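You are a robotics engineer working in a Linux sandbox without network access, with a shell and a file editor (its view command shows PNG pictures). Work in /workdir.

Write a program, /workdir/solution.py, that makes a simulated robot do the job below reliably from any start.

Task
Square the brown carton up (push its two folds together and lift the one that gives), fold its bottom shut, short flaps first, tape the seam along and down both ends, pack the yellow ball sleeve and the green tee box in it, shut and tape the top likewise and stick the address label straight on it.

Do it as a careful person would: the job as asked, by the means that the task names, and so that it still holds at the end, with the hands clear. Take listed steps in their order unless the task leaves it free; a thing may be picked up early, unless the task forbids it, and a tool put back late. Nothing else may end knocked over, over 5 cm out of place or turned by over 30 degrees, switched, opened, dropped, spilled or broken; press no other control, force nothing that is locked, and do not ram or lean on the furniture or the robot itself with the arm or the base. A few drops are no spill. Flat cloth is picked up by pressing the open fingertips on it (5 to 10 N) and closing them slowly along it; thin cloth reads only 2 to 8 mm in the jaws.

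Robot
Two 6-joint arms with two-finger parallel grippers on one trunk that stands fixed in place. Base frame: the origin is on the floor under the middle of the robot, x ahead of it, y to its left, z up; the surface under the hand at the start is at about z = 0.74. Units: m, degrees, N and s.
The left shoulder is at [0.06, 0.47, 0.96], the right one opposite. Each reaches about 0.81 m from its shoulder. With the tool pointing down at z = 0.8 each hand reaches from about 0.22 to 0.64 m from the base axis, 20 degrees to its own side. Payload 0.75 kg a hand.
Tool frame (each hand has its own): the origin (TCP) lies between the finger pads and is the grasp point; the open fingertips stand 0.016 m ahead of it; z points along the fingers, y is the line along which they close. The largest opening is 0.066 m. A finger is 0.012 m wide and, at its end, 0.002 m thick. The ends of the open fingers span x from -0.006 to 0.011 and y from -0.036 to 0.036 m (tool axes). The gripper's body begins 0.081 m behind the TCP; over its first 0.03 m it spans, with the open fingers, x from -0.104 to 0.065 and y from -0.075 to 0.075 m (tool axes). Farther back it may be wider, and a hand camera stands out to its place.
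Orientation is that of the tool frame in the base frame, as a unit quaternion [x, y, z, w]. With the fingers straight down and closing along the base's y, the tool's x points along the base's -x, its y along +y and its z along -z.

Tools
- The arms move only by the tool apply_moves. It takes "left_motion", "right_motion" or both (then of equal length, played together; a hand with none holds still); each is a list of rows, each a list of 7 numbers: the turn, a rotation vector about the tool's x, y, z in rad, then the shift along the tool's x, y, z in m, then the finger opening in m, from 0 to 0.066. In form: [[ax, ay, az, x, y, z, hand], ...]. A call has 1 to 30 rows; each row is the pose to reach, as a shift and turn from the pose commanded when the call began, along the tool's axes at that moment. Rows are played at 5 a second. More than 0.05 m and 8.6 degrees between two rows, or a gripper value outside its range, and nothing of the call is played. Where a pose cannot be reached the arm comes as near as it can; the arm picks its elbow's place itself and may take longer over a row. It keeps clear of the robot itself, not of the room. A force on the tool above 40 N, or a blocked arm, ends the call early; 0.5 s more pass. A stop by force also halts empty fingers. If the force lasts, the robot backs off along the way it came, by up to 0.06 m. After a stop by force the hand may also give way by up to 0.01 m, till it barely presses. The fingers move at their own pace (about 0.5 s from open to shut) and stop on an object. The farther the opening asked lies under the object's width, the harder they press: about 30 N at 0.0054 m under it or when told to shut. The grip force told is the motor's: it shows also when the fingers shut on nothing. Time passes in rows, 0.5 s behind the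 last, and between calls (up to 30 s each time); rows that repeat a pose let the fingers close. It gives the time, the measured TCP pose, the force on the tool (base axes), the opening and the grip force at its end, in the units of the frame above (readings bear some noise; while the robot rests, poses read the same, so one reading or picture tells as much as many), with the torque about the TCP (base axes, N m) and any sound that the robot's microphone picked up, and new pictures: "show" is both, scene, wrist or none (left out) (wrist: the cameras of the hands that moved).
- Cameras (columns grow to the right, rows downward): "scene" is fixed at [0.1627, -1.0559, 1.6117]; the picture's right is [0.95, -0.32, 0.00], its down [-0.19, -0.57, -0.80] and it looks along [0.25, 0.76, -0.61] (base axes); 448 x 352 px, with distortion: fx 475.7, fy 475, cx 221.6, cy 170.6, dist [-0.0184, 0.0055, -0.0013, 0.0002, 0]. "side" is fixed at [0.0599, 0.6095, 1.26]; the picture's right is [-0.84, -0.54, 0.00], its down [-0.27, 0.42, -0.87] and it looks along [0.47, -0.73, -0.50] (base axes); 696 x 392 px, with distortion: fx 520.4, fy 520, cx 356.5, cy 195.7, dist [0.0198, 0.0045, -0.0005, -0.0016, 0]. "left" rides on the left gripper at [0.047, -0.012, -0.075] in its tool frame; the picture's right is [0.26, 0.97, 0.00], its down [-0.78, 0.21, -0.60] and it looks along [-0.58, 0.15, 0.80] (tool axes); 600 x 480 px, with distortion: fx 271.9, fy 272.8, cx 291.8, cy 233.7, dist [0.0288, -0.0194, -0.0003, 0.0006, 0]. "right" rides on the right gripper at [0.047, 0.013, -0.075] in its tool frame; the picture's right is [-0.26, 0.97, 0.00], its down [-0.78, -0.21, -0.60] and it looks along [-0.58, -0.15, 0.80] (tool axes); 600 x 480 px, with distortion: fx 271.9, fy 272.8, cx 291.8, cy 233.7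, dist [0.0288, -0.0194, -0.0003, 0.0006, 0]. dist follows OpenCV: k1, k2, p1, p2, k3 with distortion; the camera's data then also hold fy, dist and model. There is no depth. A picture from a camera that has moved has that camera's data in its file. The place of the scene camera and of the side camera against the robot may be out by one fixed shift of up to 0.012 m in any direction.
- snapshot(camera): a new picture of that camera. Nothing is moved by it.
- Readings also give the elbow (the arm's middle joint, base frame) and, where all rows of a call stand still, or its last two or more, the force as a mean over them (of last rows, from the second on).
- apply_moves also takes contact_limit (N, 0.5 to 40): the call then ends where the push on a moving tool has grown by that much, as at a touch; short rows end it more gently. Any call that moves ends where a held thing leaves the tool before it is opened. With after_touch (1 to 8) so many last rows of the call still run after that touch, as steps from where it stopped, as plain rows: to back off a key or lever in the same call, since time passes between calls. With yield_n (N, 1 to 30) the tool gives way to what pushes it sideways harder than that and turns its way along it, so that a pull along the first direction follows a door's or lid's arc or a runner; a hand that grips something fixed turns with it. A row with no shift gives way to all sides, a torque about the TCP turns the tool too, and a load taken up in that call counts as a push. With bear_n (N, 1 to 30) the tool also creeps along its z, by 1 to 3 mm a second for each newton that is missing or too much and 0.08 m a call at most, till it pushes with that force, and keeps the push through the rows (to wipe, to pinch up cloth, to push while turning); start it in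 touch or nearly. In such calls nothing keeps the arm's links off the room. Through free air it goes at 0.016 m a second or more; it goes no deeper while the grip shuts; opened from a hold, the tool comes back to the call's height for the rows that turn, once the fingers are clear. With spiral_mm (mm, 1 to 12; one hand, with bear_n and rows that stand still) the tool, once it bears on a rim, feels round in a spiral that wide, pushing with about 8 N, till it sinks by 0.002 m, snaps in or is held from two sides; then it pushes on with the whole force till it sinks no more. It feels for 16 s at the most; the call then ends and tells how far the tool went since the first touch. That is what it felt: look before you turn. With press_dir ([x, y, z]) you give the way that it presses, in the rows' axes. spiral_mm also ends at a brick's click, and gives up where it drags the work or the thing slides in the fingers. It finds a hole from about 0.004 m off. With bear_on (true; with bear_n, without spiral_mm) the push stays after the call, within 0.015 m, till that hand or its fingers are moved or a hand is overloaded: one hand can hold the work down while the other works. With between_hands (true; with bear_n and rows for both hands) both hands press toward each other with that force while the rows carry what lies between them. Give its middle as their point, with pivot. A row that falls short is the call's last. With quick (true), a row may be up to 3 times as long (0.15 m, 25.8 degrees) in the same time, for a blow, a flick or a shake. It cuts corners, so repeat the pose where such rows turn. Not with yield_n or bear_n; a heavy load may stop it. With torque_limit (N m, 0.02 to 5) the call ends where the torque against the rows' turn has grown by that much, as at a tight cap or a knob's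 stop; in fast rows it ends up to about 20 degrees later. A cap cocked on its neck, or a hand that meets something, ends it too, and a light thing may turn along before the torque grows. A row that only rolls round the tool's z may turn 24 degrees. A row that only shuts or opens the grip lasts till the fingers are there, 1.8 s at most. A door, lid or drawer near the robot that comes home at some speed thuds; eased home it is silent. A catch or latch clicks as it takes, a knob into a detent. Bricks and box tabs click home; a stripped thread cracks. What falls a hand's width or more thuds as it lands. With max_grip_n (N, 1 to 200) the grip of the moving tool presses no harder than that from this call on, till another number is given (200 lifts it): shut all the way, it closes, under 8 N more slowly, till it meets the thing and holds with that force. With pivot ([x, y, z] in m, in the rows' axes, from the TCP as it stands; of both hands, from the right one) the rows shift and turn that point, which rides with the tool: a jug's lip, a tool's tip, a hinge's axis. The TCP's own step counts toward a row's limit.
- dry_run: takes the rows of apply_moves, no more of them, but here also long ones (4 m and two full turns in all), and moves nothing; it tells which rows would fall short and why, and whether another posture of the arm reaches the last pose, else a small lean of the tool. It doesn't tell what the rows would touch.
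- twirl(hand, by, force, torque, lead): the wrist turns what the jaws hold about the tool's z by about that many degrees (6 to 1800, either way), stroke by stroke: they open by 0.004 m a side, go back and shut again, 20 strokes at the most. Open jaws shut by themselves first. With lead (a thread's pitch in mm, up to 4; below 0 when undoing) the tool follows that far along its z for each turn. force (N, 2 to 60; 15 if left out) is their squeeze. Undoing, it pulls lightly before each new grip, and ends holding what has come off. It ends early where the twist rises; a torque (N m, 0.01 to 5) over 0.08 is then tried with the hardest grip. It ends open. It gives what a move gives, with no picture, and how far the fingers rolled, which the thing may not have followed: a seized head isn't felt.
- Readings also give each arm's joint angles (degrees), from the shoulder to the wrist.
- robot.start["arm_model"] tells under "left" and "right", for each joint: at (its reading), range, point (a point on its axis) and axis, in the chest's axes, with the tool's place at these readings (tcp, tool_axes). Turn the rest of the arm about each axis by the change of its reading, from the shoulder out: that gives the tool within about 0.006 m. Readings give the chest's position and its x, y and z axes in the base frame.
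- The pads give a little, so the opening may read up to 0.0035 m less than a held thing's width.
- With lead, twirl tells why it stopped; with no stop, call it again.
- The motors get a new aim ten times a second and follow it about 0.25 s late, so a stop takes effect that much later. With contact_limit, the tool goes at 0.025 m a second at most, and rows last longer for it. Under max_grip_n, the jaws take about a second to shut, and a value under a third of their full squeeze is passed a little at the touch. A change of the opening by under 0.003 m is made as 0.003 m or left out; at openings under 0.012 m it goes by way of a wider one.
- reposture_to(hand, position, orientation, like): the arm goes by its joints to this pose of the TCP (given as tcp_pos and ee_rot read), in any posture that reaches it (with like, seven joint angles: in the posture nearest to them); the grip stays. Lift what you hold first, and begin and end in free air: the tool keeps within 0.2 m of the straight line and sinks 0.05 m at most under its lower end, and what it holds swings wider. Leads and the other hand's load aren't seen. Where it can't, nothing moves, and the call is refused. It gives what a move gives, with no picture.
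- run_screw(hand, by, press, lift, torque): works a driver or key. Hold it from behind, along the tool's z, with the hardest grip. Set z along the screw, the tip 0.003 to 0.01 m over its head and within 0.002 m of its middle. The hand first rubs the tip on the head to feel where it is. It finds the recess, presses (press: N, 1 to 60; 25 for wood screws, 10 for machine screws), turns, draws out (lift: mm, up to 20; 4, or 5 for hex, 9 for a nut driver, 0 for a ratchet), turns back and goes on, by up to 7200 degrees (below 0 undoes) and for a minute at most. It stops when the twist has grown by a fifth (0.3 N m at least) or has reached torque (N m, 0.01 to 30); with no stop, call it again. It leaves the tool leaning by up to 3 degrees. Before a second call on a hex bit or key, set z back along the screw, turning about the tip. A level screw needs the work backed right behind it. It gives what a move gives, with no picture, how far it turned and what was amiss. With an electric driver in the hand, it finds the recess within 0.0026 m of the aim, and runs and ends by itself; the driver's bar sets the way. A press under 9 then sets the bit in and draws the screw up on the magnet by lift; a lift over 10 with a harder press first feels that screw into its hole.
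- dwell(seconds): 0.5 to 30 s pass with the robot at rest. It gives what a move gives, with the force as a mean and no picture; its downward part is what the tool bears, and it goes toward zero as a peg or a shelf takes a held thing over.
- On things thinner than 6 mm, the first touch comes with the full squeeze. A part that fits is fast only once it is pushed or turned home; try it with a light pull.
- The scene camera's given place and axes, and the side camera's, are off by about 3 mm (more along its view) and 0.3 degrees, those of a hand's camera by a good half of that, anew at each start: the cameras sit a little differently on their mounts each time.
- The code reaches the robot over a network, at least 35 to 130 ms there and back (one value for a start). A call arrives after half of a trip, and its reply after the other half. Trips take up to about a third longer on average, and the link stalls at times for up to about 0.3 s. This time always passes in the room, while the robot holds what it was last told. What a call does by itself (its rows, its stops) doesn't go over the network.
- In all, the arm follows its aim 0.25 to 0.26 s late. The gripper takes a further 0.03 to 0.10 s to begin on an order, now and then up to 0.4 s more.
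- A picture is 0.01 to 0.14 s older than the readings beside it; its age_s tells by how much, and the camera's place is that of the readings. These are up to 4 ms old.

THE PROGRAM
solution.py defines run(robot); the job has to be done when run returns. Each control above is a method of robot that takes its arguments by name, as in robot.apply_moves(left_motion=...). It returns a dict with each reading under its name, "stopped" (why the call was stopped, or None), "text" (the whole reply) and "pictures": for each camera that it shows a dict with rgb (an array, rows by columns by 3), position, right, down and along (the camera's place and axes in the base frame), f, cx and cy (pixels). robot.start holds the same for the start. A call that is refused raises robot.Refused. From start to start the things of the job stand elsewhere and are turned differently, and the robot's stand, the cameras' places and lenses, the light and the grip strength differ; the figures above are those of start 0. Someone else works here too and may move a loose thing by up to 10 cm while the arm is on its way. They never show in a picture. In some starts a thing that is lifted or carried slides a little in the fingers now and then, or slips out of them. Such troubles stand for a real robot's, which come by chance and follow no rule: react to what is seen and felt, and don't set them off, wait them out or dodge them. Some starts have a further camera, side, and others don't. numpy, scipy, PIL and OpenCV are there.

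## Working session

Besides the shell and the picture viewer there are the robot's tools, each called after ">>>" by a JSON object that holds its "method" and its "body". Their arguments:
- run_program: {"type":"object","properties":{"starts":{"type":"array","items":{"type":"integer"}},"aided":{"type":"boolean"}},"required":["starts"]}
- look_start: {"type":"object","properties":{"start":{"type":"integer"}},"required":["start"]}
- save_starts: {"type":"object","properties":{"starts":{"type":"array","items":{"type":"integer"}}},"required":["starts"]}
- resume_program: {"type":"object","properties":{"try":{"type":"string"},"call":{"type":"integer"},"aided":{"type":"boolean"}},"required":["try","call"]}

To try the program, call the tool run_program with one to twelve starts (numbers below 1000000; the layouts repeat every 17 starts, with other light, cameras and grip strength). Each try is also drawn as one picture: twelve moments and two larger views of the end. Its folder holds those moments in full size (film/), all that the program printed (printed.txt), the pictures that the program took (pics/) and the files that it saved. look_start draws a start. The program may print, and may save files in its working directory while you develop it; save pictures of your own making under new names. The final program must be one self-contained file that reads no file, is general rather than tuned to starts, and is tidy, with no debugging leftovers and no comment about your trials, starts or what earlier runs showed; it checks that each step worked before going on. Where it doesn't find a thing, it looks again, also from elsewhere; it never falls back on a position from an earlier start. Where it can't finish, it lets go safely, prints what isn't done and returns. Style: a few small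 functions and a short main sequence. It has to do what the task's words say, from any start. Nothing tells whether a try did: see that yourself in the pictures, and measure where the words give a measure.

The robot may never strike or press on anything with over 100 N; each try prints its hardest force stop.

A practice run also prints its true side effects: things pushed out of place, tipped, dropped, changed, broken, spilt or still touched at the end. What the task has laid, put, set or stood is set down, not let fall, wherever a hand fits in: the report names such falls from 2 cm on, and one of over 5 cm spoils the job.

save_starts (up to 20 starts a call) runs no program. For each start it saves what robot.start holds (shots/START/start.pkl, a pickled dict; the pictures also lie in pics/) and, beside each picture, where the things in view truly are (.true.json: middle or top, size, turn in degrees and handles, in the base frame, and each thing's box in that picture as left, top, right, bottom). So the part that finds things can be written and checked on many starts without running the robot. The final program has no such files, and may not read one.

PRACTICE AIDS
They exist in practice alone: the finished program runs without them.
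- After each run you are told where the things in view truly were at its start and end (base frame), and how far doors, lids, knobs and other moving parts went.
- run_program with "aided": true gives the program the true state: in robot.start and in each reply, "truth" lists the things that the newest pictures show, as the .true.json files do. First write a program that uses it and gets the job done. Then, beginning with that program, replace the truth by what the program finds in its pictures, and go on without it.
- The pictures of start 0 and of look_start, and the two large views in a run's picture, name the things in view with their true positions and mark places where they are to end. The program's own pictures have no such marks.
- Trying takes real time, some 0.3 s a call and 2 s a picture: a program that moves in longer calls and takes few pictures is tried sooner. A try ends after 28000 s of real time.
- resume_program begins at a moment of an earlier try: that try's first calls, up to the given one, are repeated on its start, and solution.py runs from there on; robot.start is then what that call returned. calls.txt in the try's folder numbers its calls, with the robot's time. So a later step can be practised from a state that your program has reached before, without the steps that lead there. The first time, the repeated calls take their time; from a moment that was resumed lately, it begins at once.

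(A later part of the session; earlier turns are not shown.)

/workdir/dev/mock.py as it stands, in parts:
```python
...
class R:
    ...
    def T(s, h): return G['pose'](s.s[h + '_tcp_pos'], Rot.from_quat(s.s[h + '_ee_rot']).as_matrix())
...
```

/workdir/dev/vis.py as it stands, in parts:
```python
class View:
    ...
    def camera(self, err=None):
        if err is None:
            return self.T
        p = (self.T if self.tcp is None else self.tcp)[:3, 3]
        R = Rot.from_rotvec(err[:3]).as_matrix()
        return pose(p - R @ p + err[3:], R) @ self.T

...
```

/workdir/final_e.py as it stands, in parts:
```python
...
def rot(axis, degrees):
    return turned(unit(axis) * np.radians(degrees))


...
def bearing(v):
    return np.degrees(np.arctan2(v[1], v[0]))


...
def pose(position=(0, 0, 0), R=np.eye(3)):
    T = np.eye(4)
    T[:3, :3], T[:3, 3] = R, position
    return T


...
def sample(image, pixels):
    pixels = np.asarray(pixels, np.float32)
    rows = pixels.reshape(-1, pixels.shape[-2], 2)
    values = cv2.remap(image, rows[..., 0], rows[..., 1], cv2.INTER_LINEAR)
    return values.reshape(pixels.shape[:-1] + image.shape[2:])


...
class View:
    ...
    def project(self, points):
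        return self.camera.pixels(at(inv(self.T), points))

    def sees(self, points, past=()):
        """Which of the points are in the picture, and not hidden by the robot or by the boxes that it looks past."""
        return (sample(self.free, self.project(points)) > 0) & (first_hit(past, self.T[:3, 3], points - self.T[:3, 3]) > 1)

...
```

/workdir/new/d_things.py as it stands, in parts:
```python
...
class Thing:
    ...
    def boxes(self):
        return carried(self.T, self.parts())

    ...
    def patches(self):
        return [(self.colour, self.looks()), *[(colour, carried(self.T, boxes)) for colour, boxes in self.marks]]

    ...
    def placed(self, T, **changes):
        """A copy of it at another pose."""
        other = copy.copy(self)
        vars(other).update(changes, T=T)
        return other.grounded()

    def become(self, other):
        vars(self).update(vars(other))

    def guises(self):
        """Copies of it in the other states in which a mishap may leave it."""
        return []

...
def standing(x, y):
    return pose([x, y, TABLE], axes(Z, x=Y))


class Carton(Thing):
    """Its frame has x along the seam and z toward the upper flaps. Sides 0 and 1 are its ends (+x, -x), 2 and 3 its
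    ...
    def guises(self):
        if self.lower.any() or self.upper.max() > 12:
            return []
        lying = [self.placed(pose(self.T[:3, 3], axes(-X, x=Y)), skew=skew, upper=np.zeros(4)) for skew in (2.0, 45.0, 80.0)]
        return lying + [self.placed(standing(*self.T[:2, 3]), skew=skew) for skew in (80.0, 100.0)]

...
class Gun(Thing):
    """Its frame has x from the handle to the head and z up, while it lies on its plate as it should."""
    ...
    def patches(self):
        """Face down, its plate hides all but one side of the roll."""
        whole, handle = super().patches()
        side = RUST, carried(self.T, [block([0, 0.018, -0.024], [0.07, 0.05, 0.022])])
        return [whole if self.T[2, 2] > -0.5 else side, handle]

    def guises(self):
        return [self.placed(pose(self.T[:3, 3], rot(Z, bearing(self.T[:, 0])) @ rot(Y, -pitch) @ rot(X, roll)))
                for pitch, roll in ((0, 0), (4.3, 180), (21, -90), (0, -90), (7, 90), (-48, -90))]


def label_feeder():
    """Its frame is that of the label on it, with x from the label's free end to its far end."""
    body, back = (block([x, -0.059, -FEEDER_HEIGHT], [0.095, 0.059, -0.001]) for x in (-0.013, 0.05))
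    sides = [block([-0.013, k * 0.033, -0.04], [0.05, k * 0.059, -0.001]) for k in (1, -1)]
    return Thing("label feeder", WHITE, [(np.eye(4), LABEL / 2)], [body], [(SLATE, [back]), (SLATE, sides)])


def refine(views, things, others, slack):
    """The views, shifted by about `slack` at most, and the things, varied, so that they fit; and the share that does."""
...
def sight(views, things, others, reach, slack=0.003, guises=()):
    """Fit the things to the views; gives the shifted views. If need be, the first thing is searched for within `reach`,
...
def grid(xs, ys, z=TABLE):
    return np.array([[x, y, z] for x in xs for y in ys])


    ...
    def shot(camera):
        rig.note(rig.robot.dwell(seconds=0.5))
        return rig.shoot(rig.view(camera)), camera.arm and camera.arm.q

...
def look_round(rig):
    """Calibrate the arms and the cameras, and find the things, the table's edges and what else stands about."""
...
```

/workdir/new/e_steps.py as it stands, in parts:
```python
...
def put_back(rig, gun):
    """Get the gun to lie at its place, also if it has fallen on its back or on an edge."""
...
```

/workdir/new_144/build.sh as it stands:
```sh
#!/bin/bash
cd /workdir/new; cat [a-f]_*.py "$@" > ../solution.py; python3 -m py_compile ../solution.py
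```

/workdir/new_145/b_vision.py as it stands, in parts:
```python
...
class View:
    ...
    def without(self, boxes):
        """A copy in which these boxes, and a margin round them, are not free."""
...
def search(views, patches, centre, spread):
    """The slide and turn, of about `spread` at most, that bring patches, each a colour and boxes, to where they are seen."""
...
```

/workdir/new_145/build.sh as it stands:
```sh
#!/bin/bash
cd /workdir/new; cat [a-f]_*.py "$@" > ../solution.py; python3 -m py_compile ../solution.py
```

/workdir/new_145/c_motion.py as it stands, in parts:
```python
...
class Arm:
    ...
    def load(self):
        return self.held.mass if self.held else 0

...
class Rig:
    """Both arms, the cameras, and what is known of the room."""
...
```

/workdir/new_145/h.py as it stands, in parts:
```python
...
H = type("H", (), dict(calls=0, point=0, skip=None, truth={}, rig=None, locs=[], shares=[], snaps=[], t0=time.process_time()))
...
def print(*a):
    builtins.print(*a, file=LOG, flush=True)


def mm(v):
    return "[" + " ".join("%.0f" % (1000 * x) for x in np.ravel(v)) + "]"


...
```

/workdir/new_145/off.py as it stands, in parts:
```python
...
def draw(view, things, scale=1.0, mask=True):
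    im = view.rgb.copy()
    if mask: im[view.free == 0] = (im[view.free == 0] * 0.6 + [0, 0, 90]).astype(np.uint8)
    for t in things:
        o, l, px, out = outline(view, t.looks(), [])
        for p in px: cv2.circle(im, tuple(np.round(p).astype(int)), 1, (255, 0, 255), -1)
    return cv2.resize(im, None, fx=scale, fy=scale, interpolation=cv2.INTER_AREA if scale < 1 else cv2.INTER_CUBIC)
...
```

```bash
cd /workdir/new; grep -n "^ROLL" *.py; cat > /tmp/m2.py <<'EOF'
import sys; sys.argv=['x','8']
exec(open('/tmp/mockbase.py').read())
VERBOSE=True
rig=Rig(robot); H.rig=rig; look_round(rig)
rig.gun_place=rig.gun.T
rig.carton.become(rig.carton.placed(standing(0.408,-0.04),skew=90.0,upper=np.full(4,90.0),lower=np.full(4,90.0)))
rig.things=[rig.carton,rig.feeder,rig.gun]
rig.gun.T=pose([0.301,-0.243,0.8],rot(Z,8)); rig.gun.become(rig.gun.guises()[3]); builtins.print(mm(rig.gun.T[:3,3]))
try: put_back(rig,rig.gun)
except Failed as e: builtins.print('failed',e)
builtins.print(mm(rig.gun.T[:3,3]), open('log.txt').read()[-2500:])
EOF
timeout 200 python3 -u /tmp/m2.py; grep -n "^def sight" -A36 d_things.py; grep -n "^class Camera" -A50 *.py | cut -d- -f3- | head -80; grep -n "class Rig" -A45 c_motion.py | cut -d- -f2-
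```

```text
d_things.py:16:ROLL, ROLLER, ROLLER_RADIUS = np.array([0.036, 0.008, -0.001]), np.array([0.1415, -0.0505, 0]), 0.012
[301 -243 798]
[482 -571 769] 
198:def sight(views, things, others, reach, slack=0.003, guises=()):
199-    """Fit the things to the views; gives the shifted views. If need be, the first thing is searched for within `reach`,
200-    also in other guises."""
201-    shifted, seen, share = refine(views, things, others, slack)
202-    for guess in [things[0], *guises, things[0], things[0]]:
203-        if share > (0.92 if guises else 0.8):
204-            break
205-        free = [view.without(others if reach[0] > 0.2 else []) for view in views]
206-        change = search(free, guess.patches(), guess.T[:3, 3], reach)
207-        second = refine(views, [guess.placed(change @ guess.T), *things[1:]], others, slack)
208-        if guises and gap(second[1][0].boxes(), others) < -0.012:
209-            continue
210-        if second[2] > share + (0.05 if guess is things[0] else 0.1):
211-            shifted, seen, share = second
212-        elif min(share, second[2]) > 0.7 and not guises:
213-            break
214-    if share < (0.65 if guises else 0.55):
215-        raise Failed(f"the {things[0].name} is not to be seen")
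216-    for thing, better in zip(things, seen):
217-        thing.become(better)
218-    return shifted
219-
220-
221-# ---------------------------------------------------------------- looking round
222-
223-SURVEY = {"left": [[0, 4, 77, 20, 105, 7], [10, 12, 112, 86, 57, 0], [60, -16, 146, 36, -27, 126], [70, 15, 69, -20, 62, 86],
224-                   [56, 48, 37, -30, 56, -64], [70, 31, 48, -25, 76, -122], [58, 12, 84, -21, 68, -93],
225-                   [20, 28, 100, -86, -57, -143], [50, 18, 128, 55, -48, -149], [39, 9, 132, -73, -43, 129],
226-                   [70, 21, 104, 83, -37, 52]],
227-          "right": [[-9, -13, 98, -13, 77, -114], [-11, 2, 95, 37, 72, -60], [68, -35, 139, -57, 59, -25],
228-                    [90, 16, 87, -64, 95, -88], [53, 46, 42, -51, 88, -56], [71, 20, 72, -34, 69, -149],
229-                    [48, -12, 109, -22, 63, -133], [66, 10, 132, 87, -63, 129], [9, 0, 141, -91, -58, 92],
230-                    [55, -14, 147, 86, -23, -140], [35, 13, 101, 42, 29, 153]]}
231-MID_TABLE = np.array([0.55, -0.1, TABLE])
232-UNSEEN = [block([0.2, -1, 0.7], [1, 1, 0.83]), block([0.62, -0.6, 0.7], [1, 0.3, 1.02])]
233-
234-
b_vision.py:12:class Camera:
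    """A lens, its pose (on the tool, if an arm carries it) and the tint in which it shows the table."""

    def __init__(self, name, picture, mount, arm):
        self.name, self.mount, self.arm, self.white = name, mount, arm, np.zeros(3)
        self.size = np.shape(picture["rgb"])[:2]
        self.K = np.array([[picture["f"], 0, picture["cx"]], [0, picture.get("fy", picture["f"]), picture["cy"]], Z])
        self.dist = np.array(picture.get("dist", np.zeros(5)), float)

    def pixels(self, points):
        x, y = np.moveaxis(points[..., :2] / np.maximum(points[..., 2:], 0.002), -1, 0)
        k1, k2, p1, p2, _ = self.dist
        r2 = np.minimum(x * x + y * y, 2.2)
        scale = 1 + k1 * r2 + k2 * r2 * r2 + 2 * (p1 * np.clip(y, -2, 2) + p2 * np.clip(x, -2, 2))
        pixels = np.stack([x * scale + p2 * r2, y * scale + p1 * r2], -1) * np.diag(self.K)[:2] + self.K[:2, 2]
        return np.where(points[..., 2:] > 0, pixels, -1e4)

    def rays(self, pixels):
        flat = cv2.undistortPoints(np.asarray(pixels, float).reshape(-1, 1, 2), self.K, self.dist)[:, 0]
        return unit(np.column_stack([flat, np.ones(len(flat))]))


class View:
    """What a camera sees from the pose T; `free` is where no part of the robot is in the picture."""

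    def __init__(self, camera, T):
        self.camera, self.T, self.free = camera, T, np.ones(camera.size, np.uint8)

    def without(self, boxes):
        """A copy in which these boxes, and a margin round them, are not free."""
        other, free = copy.copy(self), np.ones_like(self.free)
        for box in boxes:
            points = at(inv(self.T), corners([box]))
            if points[:, 2].max() > 0.005:
                points[:, 2] = np.maximum(points[:, 2], 0.005)
                cv2.fillConvexPoly(free, cv2.convexHull(self.camera.pixels(points).astype(np.int32)), 0)
        other.free = self.free & cv2.erode(free, np.ones((9, 9), np.uint8))
        return other

    def develop(self, picture):
        """Take in the picture. A tint is the logarithm of red over green, green over blue and brightness."""
        self.rgb = np.asarray(picture["rgb"])
        logs = np.log(cv2.GaussianBlur(self.rgb.astype(np.float32), (0, 0), 0.9) + 6)
        self.tint = (logs @ [[1, 0, 1 / 3], [-1, 1, 1 / 3], [0, -1, 1 / 3]] - self.camera.white).astype(np.float32)
        return self

    def posed(self, T):
        other = copy.copy(self)
        other.T = T
        return other

249:class Rig:
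    """Both arms, the cameras, and what is known of the room."""

    def __init__(self, robot):
        self.robot, self.last = robot, robot.start
        self.furniture, self.things, self.just_found = FURNITURE, [], None
        self.arms = self.left, self.right = Arm(self, "left"), Arm(self, "right")
        self.cameras = []
        for name, picture in robot.start["pictures"].items():
            arm, T = dict(zip(SIDES, self.arms)).get(name), pose(picture["position"], axes(picture["along"], x=picture["right"]))
            self.cameras.append(Camera(name, picture, inv(arm.tcp) @ T if arm else T, arm))
            if arm:
                arm.camera = self.cameras[-1]

    def boxes(self, *but):
        return [box for thing in self.things if thing not in but for box in thing.boxes()]

    def note(self, reply):
        """Take in the robot's reply; gives why it stopped, if it did. A stop takes the push off both arms."""
        self.last, stopped = reply, reply.get("stopped") or ""
        for arm in self.arms:
            if stopped:
                arm.halt()
            if arm.held:
                arm.held.T = arm.tcp @ arm.in_hand
                if f"({arm.side} hand): the held thing left" in stopped:
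                    arm.leave(pose(arm.held.T[:3, 3], arm.origin[:3, :3]))
        return stopped

    def heard(self, sound):
        return any(line.startswith("heard") and sound in line for line in self.last["text"].splitlines())

    def rows(self, paths, grip):
        """Plans for paths of equal length, with their steps split to the size that a row may have."""
        rows = {arm: [] for arm in paths}
        widths = {arm: np.broadcast_to(arm.grip if grip is None else grip, len(path)) for arm, path in paths.items()}
        for k, step in enumerate(zip(*[arm.plan(path) for arm, path in paths.items()])):
            before = [rows[arm][-1][2] if k else arm.sent for arm in paths]
            n = max(len(steps(A, [B], 0.048, 8.3)) for A, (_, _, B) in zip(before, step))
            for arm, A, (q, way, B) in zip(paths, before, step):
                rows[arm] += [(q, way, blend(A, B, (i + 1) / n), widths[arm][k]) for i in range(n)]
        return rows

    def play(self, paths, grip=None, **options):
        """Play the arms' paths together; tells whether a touch that was asked for ended them."""
        rows = self.rows(paths, grip)
```

>>> {"method": "save_starts", "body": {"starts": [178]}}

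```text
shots/178: start.pkl, pics/000_scene.true.json, pics/000_right.true.json, pics/000_left.true.json, pics/000_side.true.json
```

```bash
cd /workdir/new; sed -i 's/(21, -90), (0, -90), (7, 90), (-48, -90))\]/(21, -90), (7, 90), (-48, -90), (-14, -90))]/' d_things.py; grep -n "white" *_vision.py d_things.py c_motion.py | head; grep -n "spread\b.*=\|^SLIDING\|^TUMBL\|^RACKING\|^FLAPPING" d_things.py; cat > /tmp/v1.py <<'EOF'
import sys,time
exec(open('/workdir/new/rp.py').read())
st=pickle.load(open('/workdir/shots/178/start.pkl','rb'))
class R: start=st
rig=Rig(R); H.rig=rig
Ts,(rig.near_edge,rig.left_end),rig.furniture=pickle.load(open('/workdir/new/layouts.pkl','rb'))[8]
things=[Carton(),None,None,label_feeder(),Gun()]
rig.carton=things[0].placed(standing(0.408,-0.039),skew=90.0,upper=np.full(4,90.0),lower=np.full(4,90.0)); rig.feeder=things[3].placed(Ts[3]); rig.gun=things[4].placed(Ts[4])
rig.things=[rig.carton,rig.feeder,rig.gun]
d='/workdir/runs/146_start178/pics/'
for names in (['1282_scene','1283_right','1285_side'],['1290_scene','1291_right','1293_side'],['1276_right','1278_side']):
    names=sorted(names,key=lambda n:'right' not in n)
    for c in rig.cameras: c.white=np.zeros(3)
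    views=[shot(rig,d+n+'.png') for n in names]
    pts=grid(np.arange(0.3,0.6,0.02),np.arange(-0.45,0.2,0.02))
    for v in views:
        ok=v.sees(pts,rig.boxes()); v.camera.white=np.array([np.median(sample(v.tint[...,k],v.project(pts[ok]))) for k in range(3)])
    views=[shot(rig,d+n+'.png') for n in names]
    for n in (5,6):
        g=rig.gun.placed(pose([0.38,-0.25,0.77],Ts[4][:3,:3])); t0=time.time()
        try:
            sight(views,[g],rig.boxes(rig.gun),(0.3,0.3,g.tumble),guises=g.guises()[:n])
            print(names,n,mm(g.T[:3,3]),round(bearing(g.T[:,0])),np.round(g.T[2,:3],2),refine(views,[g],rig.boxes(rig.gun),0.003)[2],time.time()-t0,flush=True)
        except Failed as e: print(names,n,e,flush=True)
EOF
timeout 300 python3 /tmp/v1.py & sed -i 's/guises()\[3\]/guises()[5]/' /tmp/m2.py; timeout 200 python3 -u /tmp/m2.py; wait
```

```text
b_vision.py:16:        self.name, self.mount, self.arm, self.white = name, mount, arm, np.zeros(3)
b_vision.py:55:        self.tint = (logs @ [[1, 0, 1 / 3], [-1, 1, 1 / 3], [0, -1, 1 / 3]] - self.camera.white).astype(np.float32)
d_things.py:307:    camera.white = camera.white + cast
19:SLIDING = np.r_[0.02, 0.02, 0, 0, 0, 0.2, np.zeros(5)]
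20:RACKING = SLIDING + np.r_[np.zeros(6), 8, np.zeros(4)]
21:FLAPPING = RACKING + np.r_[np.zeros(7), [6] * 4]
35:        self.T, self.floor, self.spread, self.vague, self.mass = np.eye(4), TABLE, SLIDING, vague, mass
181:    spread = np.concatenate([thing.spread if thing.floor else thing.spread_in_hand for thing in things]
263:        self.spread = np.concatenate([arm, arm, [0.007] * 3, *mounts])
292:        spread = np.r_[self.spread, np.tile(SLIDING, len(things))]
[301 -243 809]
[482 -571 769] 
['1283_right', '1282_scene', '1285_side'] 5 the tape gun is not to be seen
['1283_right', '1282_scene', '1285_side'] 6 the tape gun is not to be seen
['1291_right', '1290_scene', '1293_side'] 5 the tape gun is not to be seen
['1291_right', '1290_scene', '1293_side'] 6 the tape gun is not to be seen
['1276_right', '1278_side'] 5 the tape gun is not to be seen
['1276_right', '1278_side'] 6 the tape gun is not to be seen
```

```bash
cd /workdir/new; python3 - <<'EOF'
s=open('/tmp/v1.py').read()
s=s[:s.index("    for n in (5,6):")]+'''
    g=rig.gun.placed(pose([0.301,-0.243,0.8],rot(Z,8))).guises()[5]
    sh,seen,share=refine(views[1:],[g,rig.carton],[],0.008)
    print(names,share,mm(seen[0].T[:3,3]),[refine([v],[seen[0]],rig.boxes(rig.gun),0.003)[2] for v in sh],flush=True)
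    if '1283_right' in names: draw([views[0]]+sh,seen,out='/workdir/v/m.png',cols=3)
    for n in (5,6):
        g=rig.gun.placed(pose([0.38,-0.25,0.77],Ts[4][:3,:3])); t0=time.time()
        try:
            sight(sh,[g],rig.boxes(rig.gun),(0.3,0.3,g.tumble),guises=g.guises()[:n])
            print('  ',n,mm(g.T[:3,3]),round(bearing(g.T[:,0])),np.round(g.T[2,:3],2),refine(sh,[g],rig.boxes(rig.gun),0.003)[2],time.time()-t0,flush=True)
        except Failed as e: print('  ',n,e,flush=True)
'''
open('/tmp/v2.py','w').write(s)
EOF
timeout 300 python3 /tmp/v2.py
```

```text
['1283_right', '1282_scene', '1285_side'] 0.8450413223140496 [298 -237 809] [np.float64(0.8095238095238095), np.float64(0.6990291262135923)]
   5 the tape gun is not to be seen
   6 the tape gun is not to be seen
['1291_right', '1290_scene', '1293_side'] 0.7879746835443038 [298 -239 809] [np.float64(0.74), np.float64(0.6893203883495146)]
   5 [318 -190 787] -71 [ 0.36 -0.93  0.  ] 0.6403508771929824 2.5258736610412598
   6 the tape gun is not to be seen
['1276_right', '1278_side'] 0.8313253012048193 [299 -244 809] [np.float64(0.7474747474747475)]
   5 the tape gun is not to be seen
   6 the tape gun is not to be seen
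```

View /workdir/v/m.png

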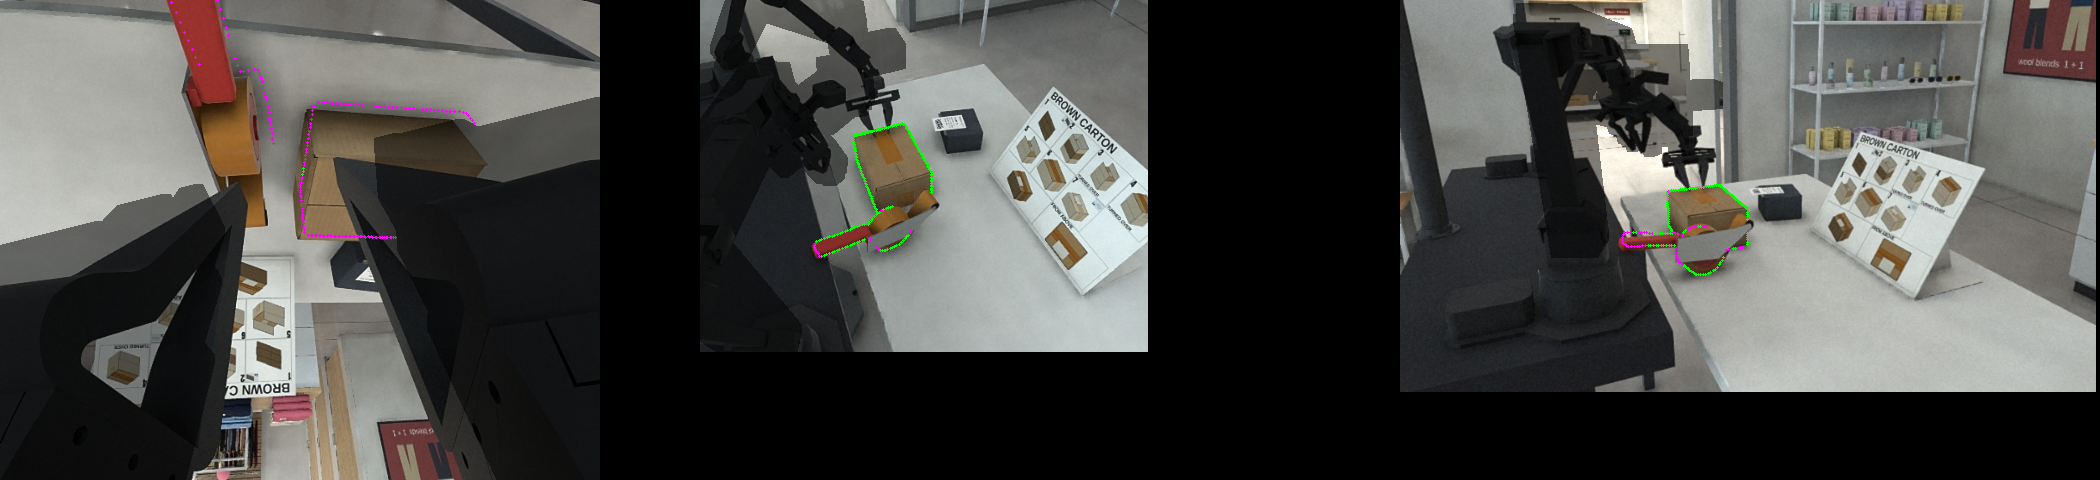

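```bash
cd /workdir/new; grep -n "^def search" -A42 b_vision.py | cut -d- -f2-; grep -n "tumble" *.py | head -5; python3 - <<'EOF'
s=open('/tmp/v2.py').read()
s=s[:s.index("    if '1283_right' in names")]+'''
    rig.carton.become(seen[1]); others=rig.boxes(rig.gun)
    for pitch in (-14,-10,-6):
        g=rig.gun.placed(pose([0.38,-0.25,0.77],Ts[4][:3,:3]@rot(Y,-pitch)@rot(X,-90)))
        for reach in (0.15,0.3):
            free=[v.without(others if reach>0.2 else []) for v in sh]
            T=search(free,g.patches(),g.T[:3,3],(reach,reach,g.tumble))@g.T
            _,(b,),share=refine(sh,[g.placed(T)],others,0.003)
            print('  ',pitch,reach,mm(T[:3,3]),round(bearing(T[:,0])),'->',mm(b.T[:3,3]),round(bearing(b.T[:,0])),round(share,2),flush=True)
'''
open('/tmp/v3.py','w').write(s)
EOF
timeout 300 python3 /tmp/v3.py
```

```text
139:def search(views, patches, centre, spread):
    """The slide and turn, of about `spread` at most, that bring patches, each a colour and boxes, to where they are seen."""
    clues = [(scatter(boxes, 80 // len(patches)) - centre, [cv2.GaussianBlur(view.likeness(colour), (0, 0), 2) for view in views])
             for colour, boxes in patches]
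    tries = RANDOM.uniform(-1, 1, (int(400 + 3e4 * spread[0] * spread[1]), 3)) * spread
    tries[0] = 0
    for blur in 0.8 ** np.arange(12):
        scores = []
        for points, images in clues:
            flat = (points @ [1, 1j, 0]) * np.exp(1j * tries[:, 2:]) + tries[:, :2] @ [[1], [1j]]
            placed = centre + np.stack(np.broadcast_arrays(flat.real, flat.imag, points[:, 2]), -1)
            scores.append(sum(sample(image, view.project(placed)).mean(1) for view, image in zip(views, images)))
        best = tries[np.argsort(-np.mean(scores, 0) - np.min(scores, 0))[:20]]
        tries = np.vstack([best, np.repeat(best, 20, 0) + RANDOM.normal(size=(400, 3)) * blur * [0.02, 0.02, spread[2] / 3]])
    return pose(centre + np.r_[best[0, :2], 0], turned(best[0, 2] * Z)) @ pose(-centre)


def edge_points(boxes, spacing=0.006):
    """Points along the boxes' edges, as `place` takes them, and each one's direction."""
    owner, local, along = [], [], []
    for (index, (_, half)), k in product(enumerate(boxes), range(3)):
        n = int(2 * half[k] / spacing)
        for a, b in product((1, -1), repeat=2) if n > 1 else ():
            local += [np.roll([(2 * np.arange(n) + 1) / n - 1, [a] * n, [b] * n], k, axis=0).T]
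            owner, along = owner + [index] * n, along + [np.eye(3)[k]] * n
    return np.array(owner), np.vstack(local), np.array(along)


def outline(view, thing, others):
    """The edge points that lie on a thing's outline in a view, with their pixels and outward directions."""
    boxes = thing.looks()
    owner, local, along = edge_points(boxes)
    points = place(boxes, owner, local)
    pixels = view.project(points)
    out = unit((view.project(place(boxes, owner, local + 0.01 * along)) - pixels + 1e-9) @ [[0, -1], [1, 0]])
    ahead, behind = (np.isfinite(view.hits(boxes, pixels + k * out)) for k in (0.4, -0.4))
    out[ahead] *= -1
    bare = np.isinf(view.hits(boxes + carried(thing.T, thing.vague), pixels + 4 * out))
    keep = (ahead != behind) & bare & view.sees(points, others) & thing.shows_in(view)
    return owner[keep], local[keep], pixels[keep], out[keep]


def seek_edges(view, colour, pixels, out, reach):
d_things.py:30:    tumble = np.pi  # how far a mishap may turn it
d_things.py:82:    tumble = np.pi / 2
e_steps.py:34:        return rig.locate(thing, reach=(reach, reach, thing.tumble), guises=thing.guises())
['1283_right', '1282_scene', '1285_side'] 0.8450413223140496 [298 -237 809] [np.float64(0.8095238095238095), np.float64(0.6990291262135923)]
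   -14 0.15 [290 -223 809] 23 -> [297 -236 809] 14 0.68
   -14 0.3 [282 -225 809] 22 -> [295 -236 809] 14 0.67
   -10 0.15 [297 -214 806] 22 -> [294 -234 806] 10 0.84
   -10 0.3 [290 -219 806] 18 -> [293 -234 806] 10 0.84
   -6 0.15 [295 -210 803] 18 -> [296 -232 803] 6 0.85
   -6 0.3 [293 -206 803] 20 -> [296 -231 803] 6 0.86
['1291_right', '1290_scene', '1293_side'] 0.7904761904761904 [298 -239 809] [np.float64(0.74), np.float64(0.6862745098039216)]
   -14 0.15 [299 -217 809] 35 -> [294 -228 809] 27 0.53
   -14 0.3 [292 -217 809] 38 -> [292 -227 809] 28 0.52
   -10 0.15 [297 -216 806] 27 -> [298 -235 806] 11 0.75
   -10 0.3 [295 -221 806] 22 -> [298 -235 806] 10 0.73
   -6 0.15 [307 -210 803] 19 -> [299 -228 803] 2 0.74
   -6 0.3 [299 -203 803] 27 -> [295 -202 803] 14 0.45
['1276_right', '1278_side'] 0.8353413654618473 [299 -243 809] [np.float64(0.7474747474747475)]
   -14 0.15 [183 -174 809] 81 -> [177 -173 809] 83 0.34
   -14 0.3 [184 -179 809] 80 -> [177 -178 809] 83 0.33
   -10 0.15 [188 -154 806] 91 -> [191 -153 806] 92 0.19
   -10 0.3 [231 -176 806] 56 -> [236 -168 806] 54 0.32
   -6 0.15 [209 -156 803] 104 -> [210 -148 803] 106 0.26
   -6 0.3 [226 -174 803] 49 -> [223 -171 803] 45 0.22
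```

```bash
cd /workdir/new; sed -i 's/(-48, -90), (-14, -90))\]/(-48, -90), (-10, -90))]/' d_things.py; timeout 100 python3 -u /tmp/m2.py; ./build.sh; awk 'length>130' ../solution.py; python3 -c "import ast;ast.parse(open('../solution.py').read())"; diff ../final_e.py ../solution.py; cp ../solution.py ../final_f.py
```

```text
[301 -243 806]
[482 -571 769] 
1022c1022
<                 for pitch, roll in ((0, 0), (4.3, 180), (21, -90), (7, 90), (-48, -90))]
---
>                 for pitch, roll in ((0, 0), (4.3, 180), (21, -90), (7, 90), (-48, -90), (-10, -90))]
2037a2038,2051
> def draw_clear(rig, thing):
>     """Draw one of the goods with the fingertips away from what hems it in."""
>     def room(T):
>         boxes = carried(T, thing.parts())
>         x, y, _ = corners(boxes).T
>         return min(gap(boxes, rig.furniture[1:] + rig.boxes(thing)), 4 * (x.min() - rig.near_edge), 4 * (rig.left_end - y.max()))
> 
>     goal = max((moved(thing.T, 0.06 * heading(a)) for a in range(0, 360, 30)), key=room)
>     arm = min(rig.arms, key=lambda arm: arm.choose(partial(dragging, thing, goal), touches(0), thing)[0])
>     drag(rig, thing, goal, {arm: touches(0)}, 0)
>     seek(rig, thing, [arm])
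>     arm.watch(rig.carton)
> 
> 
2039a2054,2055
>     if all(effort(arm, thing) > 4 for arm in rig.arms):
>         draw_clear(rig, thing)
```

>>> {"method": "run_program", "body": {"starts": [186,178,205,189,210,201,203,195,277,181,183,190]}}

```text
start 186: the program ran to its end; ended at 1762 s after 1351 calls; force stops 1, the hardest at 48 N; side effects: none; picture: runs/148_start186/film.png
truly, at the start (base frame, m): brown carton middle [0.383, -0.335, 0.742], turned -61.0 degrees; yellow ball sleeve middle [0.389, 0.079, 0.763], turned -120.0 degrees; brown carton inside top [0.344, -0.357, 0.818], turned -61.0 degrees; green tee box middle [0.513, -0.139, 0.755], turned 81.0 degrees; address label middle [0.604, -0.099, 0.815], turned -81.0 degrees; brown carton back bottom flap middle [0.378, -0.509, 0.751], turned to 0.0 degrees (shut 90.0, open 0.0); brown carton right bottom flap middle [0.396, -0.534, 0.744], turned to -0.0 degrees (shut 90.0, open 0.0); brown carton back wall middle [0.456, -0.466, 0.751], turned to 178.0 degrees (shut 90.0, open 0.0); brown carton front bottom flap middle [0.306, -0.378, 0.742], turned to 0.0 degrees (shut 90.0, open 0.0); brown carton right wall middle [0.47, -0.493, 0.744], turned to 2.0 degrees (shut 90.0, open 0.0); brown carton left bottom flap middle [0.294, -0.35, 0.748], turned to 0.0 degrees (shut 90.0, open 0.0); brown carton left wall middle [0.369, -0.309, 0.748], turned to 2.0 degrees (shut 90.0, open 0.0); brown carton back top flap middle [0.534, -0.423, 0.751], turned to 0.0 degrees (shut 90.0, open 0.0); brown carton front top flap middle [0.461, -0.292, 0.742], turned to 0.0 degrees (shut 90.0, open 0.0); brown carton left top flap middle [0.443, -0.268, 0.748], turned to 0.0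 degrees (shut 90.0, open 0.0); red tape gun middle [0.474, -0.674, 0.769], turned -13.0 degrees
truly, at the end (base frame, m): brown carton middle [0.474, -0.04, 0.793], turned -88.0 degrees; address label middle [0.359, -0.042, 0.845], turned 1.0 degrees; brown carton right top flap middle [0.4, -0.111, 0.839], turned to 89.7 degrees (shut 90.0, open 0.0); brown carton left top flap middle [0.395, 0.026, 0.835], turned to 95.6 degrees (shut 90.0, open 0.0); brown carton back top flap middle [0.359, -0.044, 0.843], turned to 90.0 degrees (shut 90.0, open 0.0); brown carton left wall middle [0.394, 0.064, 0.792], turned to 89.9 degrees (shut 90.0, open 0.0); brown carton right wall middle [0.401, -0.15, 0.792], turned to 89.9 degrees (shut 90.0, open 0.0); brown carton front top flap middle [0.436, -0.041, 0.843], turned to 90.0 degrees (shut 90.0, open 0.0); brown carton back wall middle [0.321, -0.046, 0.792], turned to 90.1 degrees (shut 90.0, open 0.0); brown carton back bottom flap middle [0.359, -0.044, 0.742], turned to 90.0 degrees (shut 90.0, open 0.0); brown carton front bottom flap middle [0.436, -0.041, 0.742], turned to 89.9 degrees (shut 90.0, open 0.0); label feeder middle [0.639, -0.094, 0.777], turned -82.0 degrees
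truly, parts that move: brown carton back bottom flap turns from 90 (shut) to 0 (open) degrees: 0 at the start, -2.1 to 90.3 on the way, 90 at the end; brown carton right bottom flap turns from 90 (shut) to 0 (open) degrees: -0 at the start, -0.3 to 172 on the way, 89.7 at the end; brown carton back wall turns from 90 (shut) to 0 (open) degrees: 178 at the start, 46.6 to 178 on the way, 90.1 at the end; brown carton front bottom flap turns from 90 (shut) to 0 (open) degrees: 0 at the start, -1.7 to 90.3 on the way, 89.9 at the end; brown carton right wall turns from 90 (shut) to 0 (open) degrees: 2 at the start, 2 to 133.4 on the way, 89.9 at the end; brown carton left bottom flap turns from 90 (shut) to 0 (open) degrees: 0 at the start, -1.4 to 100.2 on the way, 89.7 at the end; brown carton left wall turns from 90 (shut) to 0 (open) degrees: 2 at the start, 2 to 133.4 on the way, 89.9 at the end; brown carton back top flap turns from 90 (shut) to 0 (open) degrees: 0 at the start, -1.8 to 90.3 on the way, 90 at the end
Beginning a step anew, as a move ended early (stopped in row 6 (right hand): the force on the tool passed its limit at 48 N (the readings are from after the stop); the commanded pose is now the measured one).
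Beginning a step anew, as a move ended early (stopped in row 6 (right hand): the held thing left the tool; the commanded pose is now the measured one).
Beginning a step anew, as a move ended early (stopped in row 17 (right hand): the held thing left the tool; the commanded pose is now the measured one).
Beginning a step anew, as a move ended early (stopped in row 12 (right hand): the held thing left the tool; the commanded pose is now the measured one).

start 178: the program ran to its end; ended at 1706 s after 1295 calls; force stops 0; side effects: none; picture: runs/148_start178/film.png
truly, at the start (base frame, m): brown carton middle [0.4, -0.174, 0.742], turned -71.0 degrees; yellow ball sleeve middle [0.339, 0.072, 0.763], turned 125.0 degrees; brown carton inside top [0.358, -0.188, 0.818], turned -71.0 degrees; green tee box middle [0.491, 0.137, 0.755], turned -112.0 degrees; address label middle [0.624, 0.046, 0.815], turned -103.0 degrees; brown carton left wall middle [0.39, -0.145, 0.748], turned to 2.0 degrees (shut 90.0, open 0.0); brown carton left top flap middle [0.47, -0.117, 0.748], turned to 0.0 degrees (shut 90.0, open 0.0); brown carton left bottom flap middle [0.31, -0.173, 0.748], turned to 0.0 degrees (shut 90.0, open 0.0); brown carton front bottom flap middle [0.316, -0.203, 0.742], turned to 0.0 degrees (shut 90.0, open 0.0); brown carton front top flap middle [0.484, -0.144, 0.742], turned to 0.0 degrees (shut 90.0, open 0.0); brown carton back bottom flap middle [0.365, -0.344, 0.751], turned to 0.0 degrees (shut 90.0, open 0.0); label feeder middle [0.659, 0.038, 0.777], turned -103.0 degrees; brown carton back wall middle [0.449, -0.315, 0.751], turned to 178.0 degrees (shut 90.0, open 0.0); brown carton right bottom flap middle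 [0.379, -0.371, 0.744], turned to -0.0 degrees (shut 90.0, open 0.0); brown carton right wall middle [0.459, -0.344, 0.744], turned to 2.0 degrees (shut 90.0, open 0.0); brown carton back top flap middle [0.533, -0.286, 0.751], turned to 0.0 degrees (shut 90.0, open 0.0)
truly, at the end (base frame, m): brown carton middle [0.488, -0.04, 0.792], turned -91.0 degrees; address label middle [0.37, -0.043, 0.845], turned 180.0 degrees; brown carton right top flap middle [0.409, -0.106, 0.839], turned to 90.0 degrees (shut 90.0, open 0.0); brown carton left top flap middle [0.412, 0.031, 0.838], turned to 92.1 degrees (shut 90.0, open 0.0); brown carton back top flap middle [0.372, -0.037, 0.843], turned to 90.3 degrees (shut 90.0, open 0.0); brown carton right wall middle [0.408, -0.145, 0.792], turned to 90.0 degrees (shut 90.0, open 0.0); brown carton left wall middle [0.413, 0.069, 0.792], turned to 90.0 degrees (shut 90.0, open 0.0); brown carton front top flap middle [0.449, -0.039, 0.843], turned to 90.2 degrees (shut 90.0, open 0.0); brown carton back wall middle [0.334, -0.036, 0.792], turned to 90.0 degrees (shut 90.0, open 0.0); label feeder middle [0.659, 0.038, 0.777], turned -103.0 degrees
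truly, parts that move: brown carton left wall turns from 90 (shut) to 0 (open) degrees: 2 at the start, 2 to 135 on the way, 90 at the end; brown carton left top flap turns from 90 (shut) to 0 (open) degrees: 0 at the start, 0 to 172 on the way, 92.1 at the end; brown carton left bottom flap turns from 90 (shut) to 0 (open) degrees: 0 at the start, -1.4 to 99.5 on the way, 89.7 at the end; brown carton front bottom flap turns from 90 (shut) to 0 (open) degrees: 0 at the start, -1.4 to 90.3 on the way, 89.9 at the end; brown carton front top flap turns from 90 (shut) to 0 (open) degrees: 0 at the start, -5.1 to 90.4 on the way, 90.2 at the end; brown carton back bottom flap turns from 90 (shut) to 0 (open) degrees: 0 at the start, -2.7 to 90.3 on the way, 89.9 at the end; brown carton back wall turns from 90 (shut) to 0 (open) degrees: 178 at the start, 45 to 178 on the way, 90 at the end; brown carton right bottom flap turns from 90 (shut) to 0 (open) degrees: -0 at the start, -1.5 to 172 on the way, 89.7 at the end
Beginning a step anew, as a move ended early (stopped in row 6 (right hand): the held thing left the tool; the commanded pose is now the measured one).
Beginning a step anew, as a move ended early (stopped in row 8 (right hand): the held thing left the tool; the commanded pose is now the measured one).
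Beginning a step anew, as a move ended early (stopped in row 8 (right hand): the held thing left the tool; the commanded pose is now the measured one).
Beginning a step anew, as a move ended early (stopped in row 11 (right hand): the held thing left the tool; the commanded pose is now the measured one).

start 205: the program ran to its end; ended at 1622 s after 1200 calls; force stops 0; side effects: none; picture: runs/148_start205/film.png
truly, at the start (base frame, m): brown carton middle [0.398, -0.217, 0.742], turned -58.0 degrees; yellow ball sleeve middle [0.407, 0.009, 0.763], turned 156.0 degrees; brown carton inside top [0.36, -0.241, 0.818], turned -58.0 degrees; green tee box middle [0.398, 0.155, 0.755], turned 121.0 degrees; address label middle [0.556, 0.024, 0.815], turned -75.0 degrees; brown carton back bottom flap middle [0.403, -0.391, 0.751], turned to 0.0 degrees (shut 90.0, open 0.0); brown carton back wall middle [0.478, -0.344, 0.751], turned to 178.0 degrees (shut 90.0, open 0.0); brown carton right bottom flap middle [0.422, -0.415, 0.744], turned to -0.0 degrees (shut 90.0, open 0.0); brown carton right wall middle [0.494, -0.369, 0.744], turned to 2.0 degrees (shut 90.0, open 0.0); brown carton back top flap middle [0.553, -0.296, 0.751], turned to 0.0 degrees (shut 90.0, open 0.0); red tape gun middle [0.435, -0.581, 0.769], turned 14.0 degrees; brown carton front bottom flap middle [0.323, -0.265, 0.742], turned to 0.0 degrees (shut 90.0, open 0.0); brown carton left bottom flap middle [0.31, -0.237, 0.748], turned to 0.0 degrees (shut 90.0, open 0.0); brown carton left wall middle [0.382, -0.192, 0.748], turned to 2.0 degrees (shut 90.0, open 0.0); brown carton front top flap middle [0.473, -0.17, 0.742], turned to 0.0 degrees (shut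 90.0, open 0.0); brown carton left top flap middle [0.454, -0.146, 0.748], turned to 0.0 degrees (shut 90.0, open 0.0)
truly, at the end (base frame, m): brown carton middle [0.463, -0.069, 0.792], turned -83.0 degrees; address label middle [0.347, -0.082, 0.845], turned 7.0 degrees; brown carton left top flap middle [0.378, -0.01, 0.838], turned to 91.4 degrees (shut 90.0, open 0.0); brown carton right top flap middle [0.395, -0.146, 0.839], turned to 90.0 degrees (shut 90.0, open 0.0); brown carton back top flap middle [0.348, -0.083, 0.843], turned to 90.3 degrees (shut 90.0, open 0.0); brown carton left wall middle [0.374, 0.028, 0.792], turned to 90.0 degrees (shut 90.0, open 0.0); brown carton right wall middle [0.399, -0.184, 0.792], turned to 90.0 degrees (shut 90.0, open 0.0); brown carton front top flap middle [0.425, -0.074, 0.843], turned to 90.2 degrees (shut 90.0, open 0.0); brown carton back wall middle [0.31, -0.087, 0.792], turned to 90.0 degrees (shut 90.0, open 0.0); label feeder middle [0.59, 0.033, 0.777], turned -75.0 degrees
truly, parts that move: brown carton back bottom flap turns from 90 (shut) to 0 (open) degrees: 0 at the start, -2.3 to 90.3 on the way, 90 at the end; brown carton back wall turns from 90 (shut) to 0 (open) degrees: 178 at the start, 45.3 to 178 on the way, 90 at the end; brown carton right bottom flap turns from 90 (shut) to 0 (open) degrees: -0 at the start, -0.3 to 172 on the way, 89.7 at the end; brown carton right wall turns from 90 (shut) to 0 (open) degrees: 2 at the start, 2 to 134.7 on the way, 90 at the end; brown carton back top flap turns from 90 (shut) to 0 (open) degrees: 0 at the start, -1.3 to 90.3 on the way, 90.3 at the end; brown carton front bottom flap turns from 90 (shut) to 0 (open) degrees: 0 at the start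, -1.2 to 90.3 on the way, 90 at the end; brown carton left bottom flap turns from 90 (shut) to 0 (open) degrees: 0 at the start, -5.1 to 102 on the way, 89.7 at the end; brown carton left wall turns from 90 (shut) to 0 (open) degrees: 2 at the start, 2 to 134.7 on the way, 90 at the end

start 189: the program ran to its end; ended at 1499 s after 1136 calls; force stops 0; side effects: none; picture: runs/148_start189/film.png
truly, at the start (base frame, m): brown carton middle [0.462, -0.1, 0.742], turned -105.0 degrees; yellow ball sleeve middle [0.345, 0.113, 0.763], turned 105.0 degrees; brown carton inside top [0.419, -0.088, 0.818], turned -105.0 degrees; green tee box middle [0.463, 0.095, 0.755], turned 88.0 degrees; address label middle [0.522, 0.264, 0.815], turned -89.0 degrees; brown carton back bottom flap middle [0.337, -0.221, 0.751], turned to 0.0 degrees (shut 90.0, open 0.0); brown carton back wall middle [0.423, -0.245, 0.751], turned to 178.0 degrees (shut 90.0, open 0.0); brown carton right bottom flap middle [0.333, -0.251, 0.744], turned to -0.0 degrees (shut 90.0, open 0.0); brown carton right wall middle [0.415, -0.274, 0.744], turned to 2.0 degrees (shut 90.0, open 0.0); brown carton front bottom flap middle [0.376, -0.077, 0.742], turned to 0.0 degrees (shut 90.0, open 0.0); brown carton left bottom flap middle [0.388, -0.049, 0.748], turned to 0.0 degrees (shut 90.0, open 0.0); brown carton left wall middle [0.47, -0.071, 0.748], turned to 2.0 degrees (shut 90.0, open 0.0); brown carton back top flap middle [0.508, -0.268, 0.751], turned to 0.0 degrees (shut 90.0, open 0.0); brown carton right top flap middle [0.496, -0.296, 0.744], turned to -0.0 degrees (shut 90.0, open 0.0); brown carton front top flap middle [0.548, -0.124, 0.742],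 turned to 0.0 degrees (shut 90.0, open 0.0); brown carton left top flap middle [0.552, -0.093, 0.748], turned to 0.0 degrees (shut 90.0, open 0.0)
truly, at the end (base frame, m): brown carton middle [0.49, -0.055, 0.792], turned -89.0 degrees; address label middle [0.372, -0.058, 0.845], turned -177.0 degrees; brown carton right top flap middle [0.414, -0.124, 0.839], turned to 90.0 degrees (shut 90.0, open 0.0); brown carton left top flap middle [0.412, 0.013, 0.836], turned to 94.2 degrees (shut 90.0, open 0.0); brown carton back top flap middle [0.375, -0.056, 0.843], turned to 90.3 degrees (shut 90.0, open 0.0); brown carton right wall middle [0.415, -0.163, 0.792], turned to 90.1 degrees (shut 90.0, open 0.0); brown carton left wall middle [0.411, 0.051, 0.792], turned to 90.1 degrees (shut 90.0, open 0.0); brown carton front top flap middle [0.452, -0.055, 0.843], turned to 90.3 degrees (shut 90.0, open 0.0); brown carton back wall middle [0.336, -0.057, 0.792], turned to 89.9 degrees (shut 90.0, open 0.0); brown carton back bottom flap middle [0.375, -0.056, 0.742], turned to 90.0 degrees (shut 90.0, open 0.0); label feeder middle [0.558, 0.264, 0.777], turned -89.0 degrees; red tape gun middle [0.491, -0.52, 0.769], turned 6.0 degrees
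truly, parts that move: brown carton back bottom flap turns from 90 (shut) to 0 (open) degrees: 0 at the start, -1.8 to 90.3 on the way, 90 at the end; brown carton back wall turns from 90 (shut) to 0 (open) degrees: 178 at the start, 45.2 to 178 on the way, 89.9 at the end; brown carton right bottom flap turns from 90 (shut) to 0 (open) degrees: -0 at the start, -0 to 172 on the way, 89.7 at the end; brown carton right wall turns from 90 (shut) to 0 (open) degrees: 2 at the start, 2 to 134.8 on the way, 90.1 at the end; brown carton front bottom flap turns from 90 (shut) to 0 (open) degrees: 0 at the start, -0.7 to 90.3 on the way, 90 at the end; brown carton left bottom flap turns from 90 (shut) to 0 (open) degrees: 0 at the start, -3.2 to 98.6 on the way, 89.7 at the end; brown carton left wall turns from 90 (shut) to 0 (open) degrees: 2 at the start, 2 to 134.8 on the way, 90.1 at the end; brown carton back top flap turns from 90 (shut) to 0 (open) degrees: 0 at the start, -1.7 to 90.3 on the way, 90.3 at the end
Beginning a step anew, as a move ended early (stopped in row 1 (right hand): the held thing left the tool; the commanded pose is now the measured one).

start 210: the program ran to its end; ended at 1477 s after 1154 calls; force stops 0; side effects: none; picture: runs/148_start210/film.png
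truly, at the start (base frame, m): brown carton middle [0.478, -0.213, 0.742], turned -112.0 degrees; yellow ball sleeve middle [0.314, 0.039, 0.763], turned -45.0 degrees; brown carton inside top [0.437, -0.196, 0.818], turned -112.0 degrees; green tee box middle [0.459, 0.028, 0.755], turned 68.0 degrees; address label middle [0.562, -0.001, 0.815], turned -99.0 degrees; brown carton back bottom flap middle [0.339, -0.318, 0.751], turned to 0.0 degrees (shut 90.0, open 0.0); brown carton back wall middle [0.422, -0.352, 0.751], turned to 178.0 degrees (shut 90.0, open 0.0); brown carton right bottom flap middle [0.332, -0.348, 0.744], turned to -0.0 degrees (shut 90.0, open 0.0); brown carton back top flap middle [0.504, -0.385, 0.751], turned to 0.0 degrees (shut 90.0, open 0.0); brown carton front bottom flap middle [0.395, -0.179, 0.742], turned to 0.0 degrees (shut 90.0, open 0.0); brown carton left bottom flap middle [0.41, -0.153, 0.748], turned to 0.0 degrees (shut 90.0, open 0.0); brown carton left wall middle [0.489, -0.185, 0.748], turned to 2.0 degrees (shut 90.0, open 0.0); brown carton front top flap middle [0.56, -0.246, 0.742], turned to 0.0 degrees (shut 90.0, open 0.0); brown carton left top flap middle [0.568, -0.217, 0.748], turned to 0.0 degrees (shut 90.0, open 0.0); label feeder middle [0.597, -0.007, 0.777], turned -99.0 degrees; red tape gun middle [0.466, -0.666, 0.769], turned 38.0 degrees
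truly, at the end (base frame, m): brown carton middle [0.463, -0.092, 0.792], turned -89.0 degrees; address label middle [0.348, -0.097, 0.845], turned -178.0 degrees; brown carton right top flap middle [0.388, -0.162, 0.839], turned to 90.0 degrees (shut 90.0, open 0.0); brown carton left top flap middle [0.384, -0.025, 0.838], turned to 91.6 degrees (shut 90.0, open 0.0); brown carton back top flap middle [0.347, -0.094, 0.843], turned to 90.3 degrees (shut 90.0, open 0.0); brown carton right wall middle [0.388, -0.2, 0.792], turned to 90.0 degrees (shut 90.0, open 0.0); brown carton left wall middle [0.383, 0.013, 0.792], turned to 90.0 degrees (shut 90.0, open 0.0); brown carton front top flap middle [0.425, -0.093, 0.843], turned to 90.3 degrees (shut 90.0, open 0.0); brown carton back wall middle [0.309, -0.095, 0.792], turned to 90.0 degrees (shut 90.0, open 0.0); label feeder middle [0.597, -0.007, 0.777], turned -99.0 degrees
truly, parts that move: brown carton back bottom flap turns from 90 (shut) to 0 (open) degrees: 0 at the start, -2.7 to 90.3 on the way, 90 at the end; brown carton back wall turns from 90 (shut) to 0 (open) degrees: 178 at the start, 45.7 to 178 on the way, 90 at the end; brown carton right bottom flap turns from 90 (shut) to 0 (open) degrees: -0 at the start, -0.3 to 172 on the way, 89.7 at the end; brown carton back top flap turns from 90 (shut) to 0 (open) degrees: 0 at the start, -2.3 to 90.3 on the way, 90.3 at the end; brown carton front bottom flap turns from 90 (shut) to 0 (open) degrees: 0 at the start, -1.3 to 90.3 on the way, 90 at the end; brown carton left bottom flap turns from 90 (shut) to 0 (open) degrees: 0 at the start, -2.8 to 99.6 on the way, 89.7 at the end; brown carton left wall turns from 90 (shut) to 0 (open) degrees: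 2 at the start, 2 to 134.3 on the way, 90 at the end; brown carton front top flap turns from 90 (shut) to 0 (open) degrees: 0 at the start, -5.5 to 90.3 on the way, 90.3 at the end

start 201: the program ran to its end; ended at 1702 s after 1238 calls; force stops 0; side effects: none; picture: runs/148_start201/film.png
truly, at the start (base frame, m): brown carton middle [0.502, -0.132, 0.742], turned -110.0 degrees; yellow ball sleeve middle [0.363, 0.241, 0.763], turned 85.0 degrees; brown carton inside top [0.46, -0.117, 0.818], turned -110.0 degrees; green tee box middle [0.47, 0.051, 0.755], turned -20.0 degrees; address label middle [0.628, 0.082, 0.815], turned -66.0 degrees; brown carton back bottom flap middle [0.368, -0.244, 0.751], turned to 0.0 degrees (shut 90.0, open 0.0); brown carton front bottom flap middle [0.419, -0.102, 0.742], turned to 0.0 degrees (shut 90.0, open 0.0); brown carton left bottom flap middle [0.432, -0.075, 0.748], turned to 0.0 degrees (shut 90.0, open 0.0); brown carton right bottom flap middle [0.362, -0.273, 0.744], turned to -0.0 degrees (shut 90.0, open 0.0); brown carton back wall middle [0.452, -0.274, 0.751], turned to 178.0 degrees (shut 90.0, open 0.0); brown carton left wall middle [0.512, -0.104, 0.748], turned to 2.0 degrees (shut 90.0, open 0.0); brown carton right wall middle [0.441, -0.302, 0.744], turned to 2.0 degrees (shut 90.0, open 0.0); brown carton back top flap middle [0.535, -0.303, 0.751], turned to 0.0 degrees (shut 90.0, open 0.0); brown carton left top flap middle [0.592, -0.133, 0.748], turned to 0.0 degrees (shut 90.0, open 0.0); brown carton front top flap middle [0.586, -0.162, 0.742], turned to 0.0 degrees (shut 90.0, open 0.0); brown carton right top flap middle [0.521, -0.331, 0.744], turned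 to -0.0 degrees (shut 90.0, open 0.0)
truly, at the end (base frame, m): brown carton middle [0.488, -0.033, 0.792], turned -88.0 degrees; address label middle [0.372, -0.04, 0.845], turned -178.0 degrees; brown carton right top flap middle [0.414, -0.105, 0.839], turned to 90.0 degrees (shut 90.0, open 0.0); brown carton left top flap middle [0.409, 0.033, 0.835], turned to 96.6 degrees (shut 90.0, open 0.0); brown carton back top flap middle [0.373, -0.038, 0.843], turned to 90.3 degrees (shut 90.0, open 0.0); brown carton right wall middle [0.416, -0.143, 0.792], turned to 89.9 degrees (shut 90.0, open 0.0); brown carton left wall middle [0.407, 0.071, 0.792], turned to 89.9 degrees (shut 90.0, open 0.0); brown carton front top flap middle [0.45, -0.034, 0.843], turned to 90.3 degrees (shut 90.0, open 0.0); brown carton back wall middle [0.335, -0.039, 0.792], turned to 90.1 degrees (shut 90.0, open 0.0); label feeder middle [0.66, 0.096, 0.777], turned -66.0 degrees; red tape gun middle [0.547, -0.481, 0.769], turned 23.0 degrees
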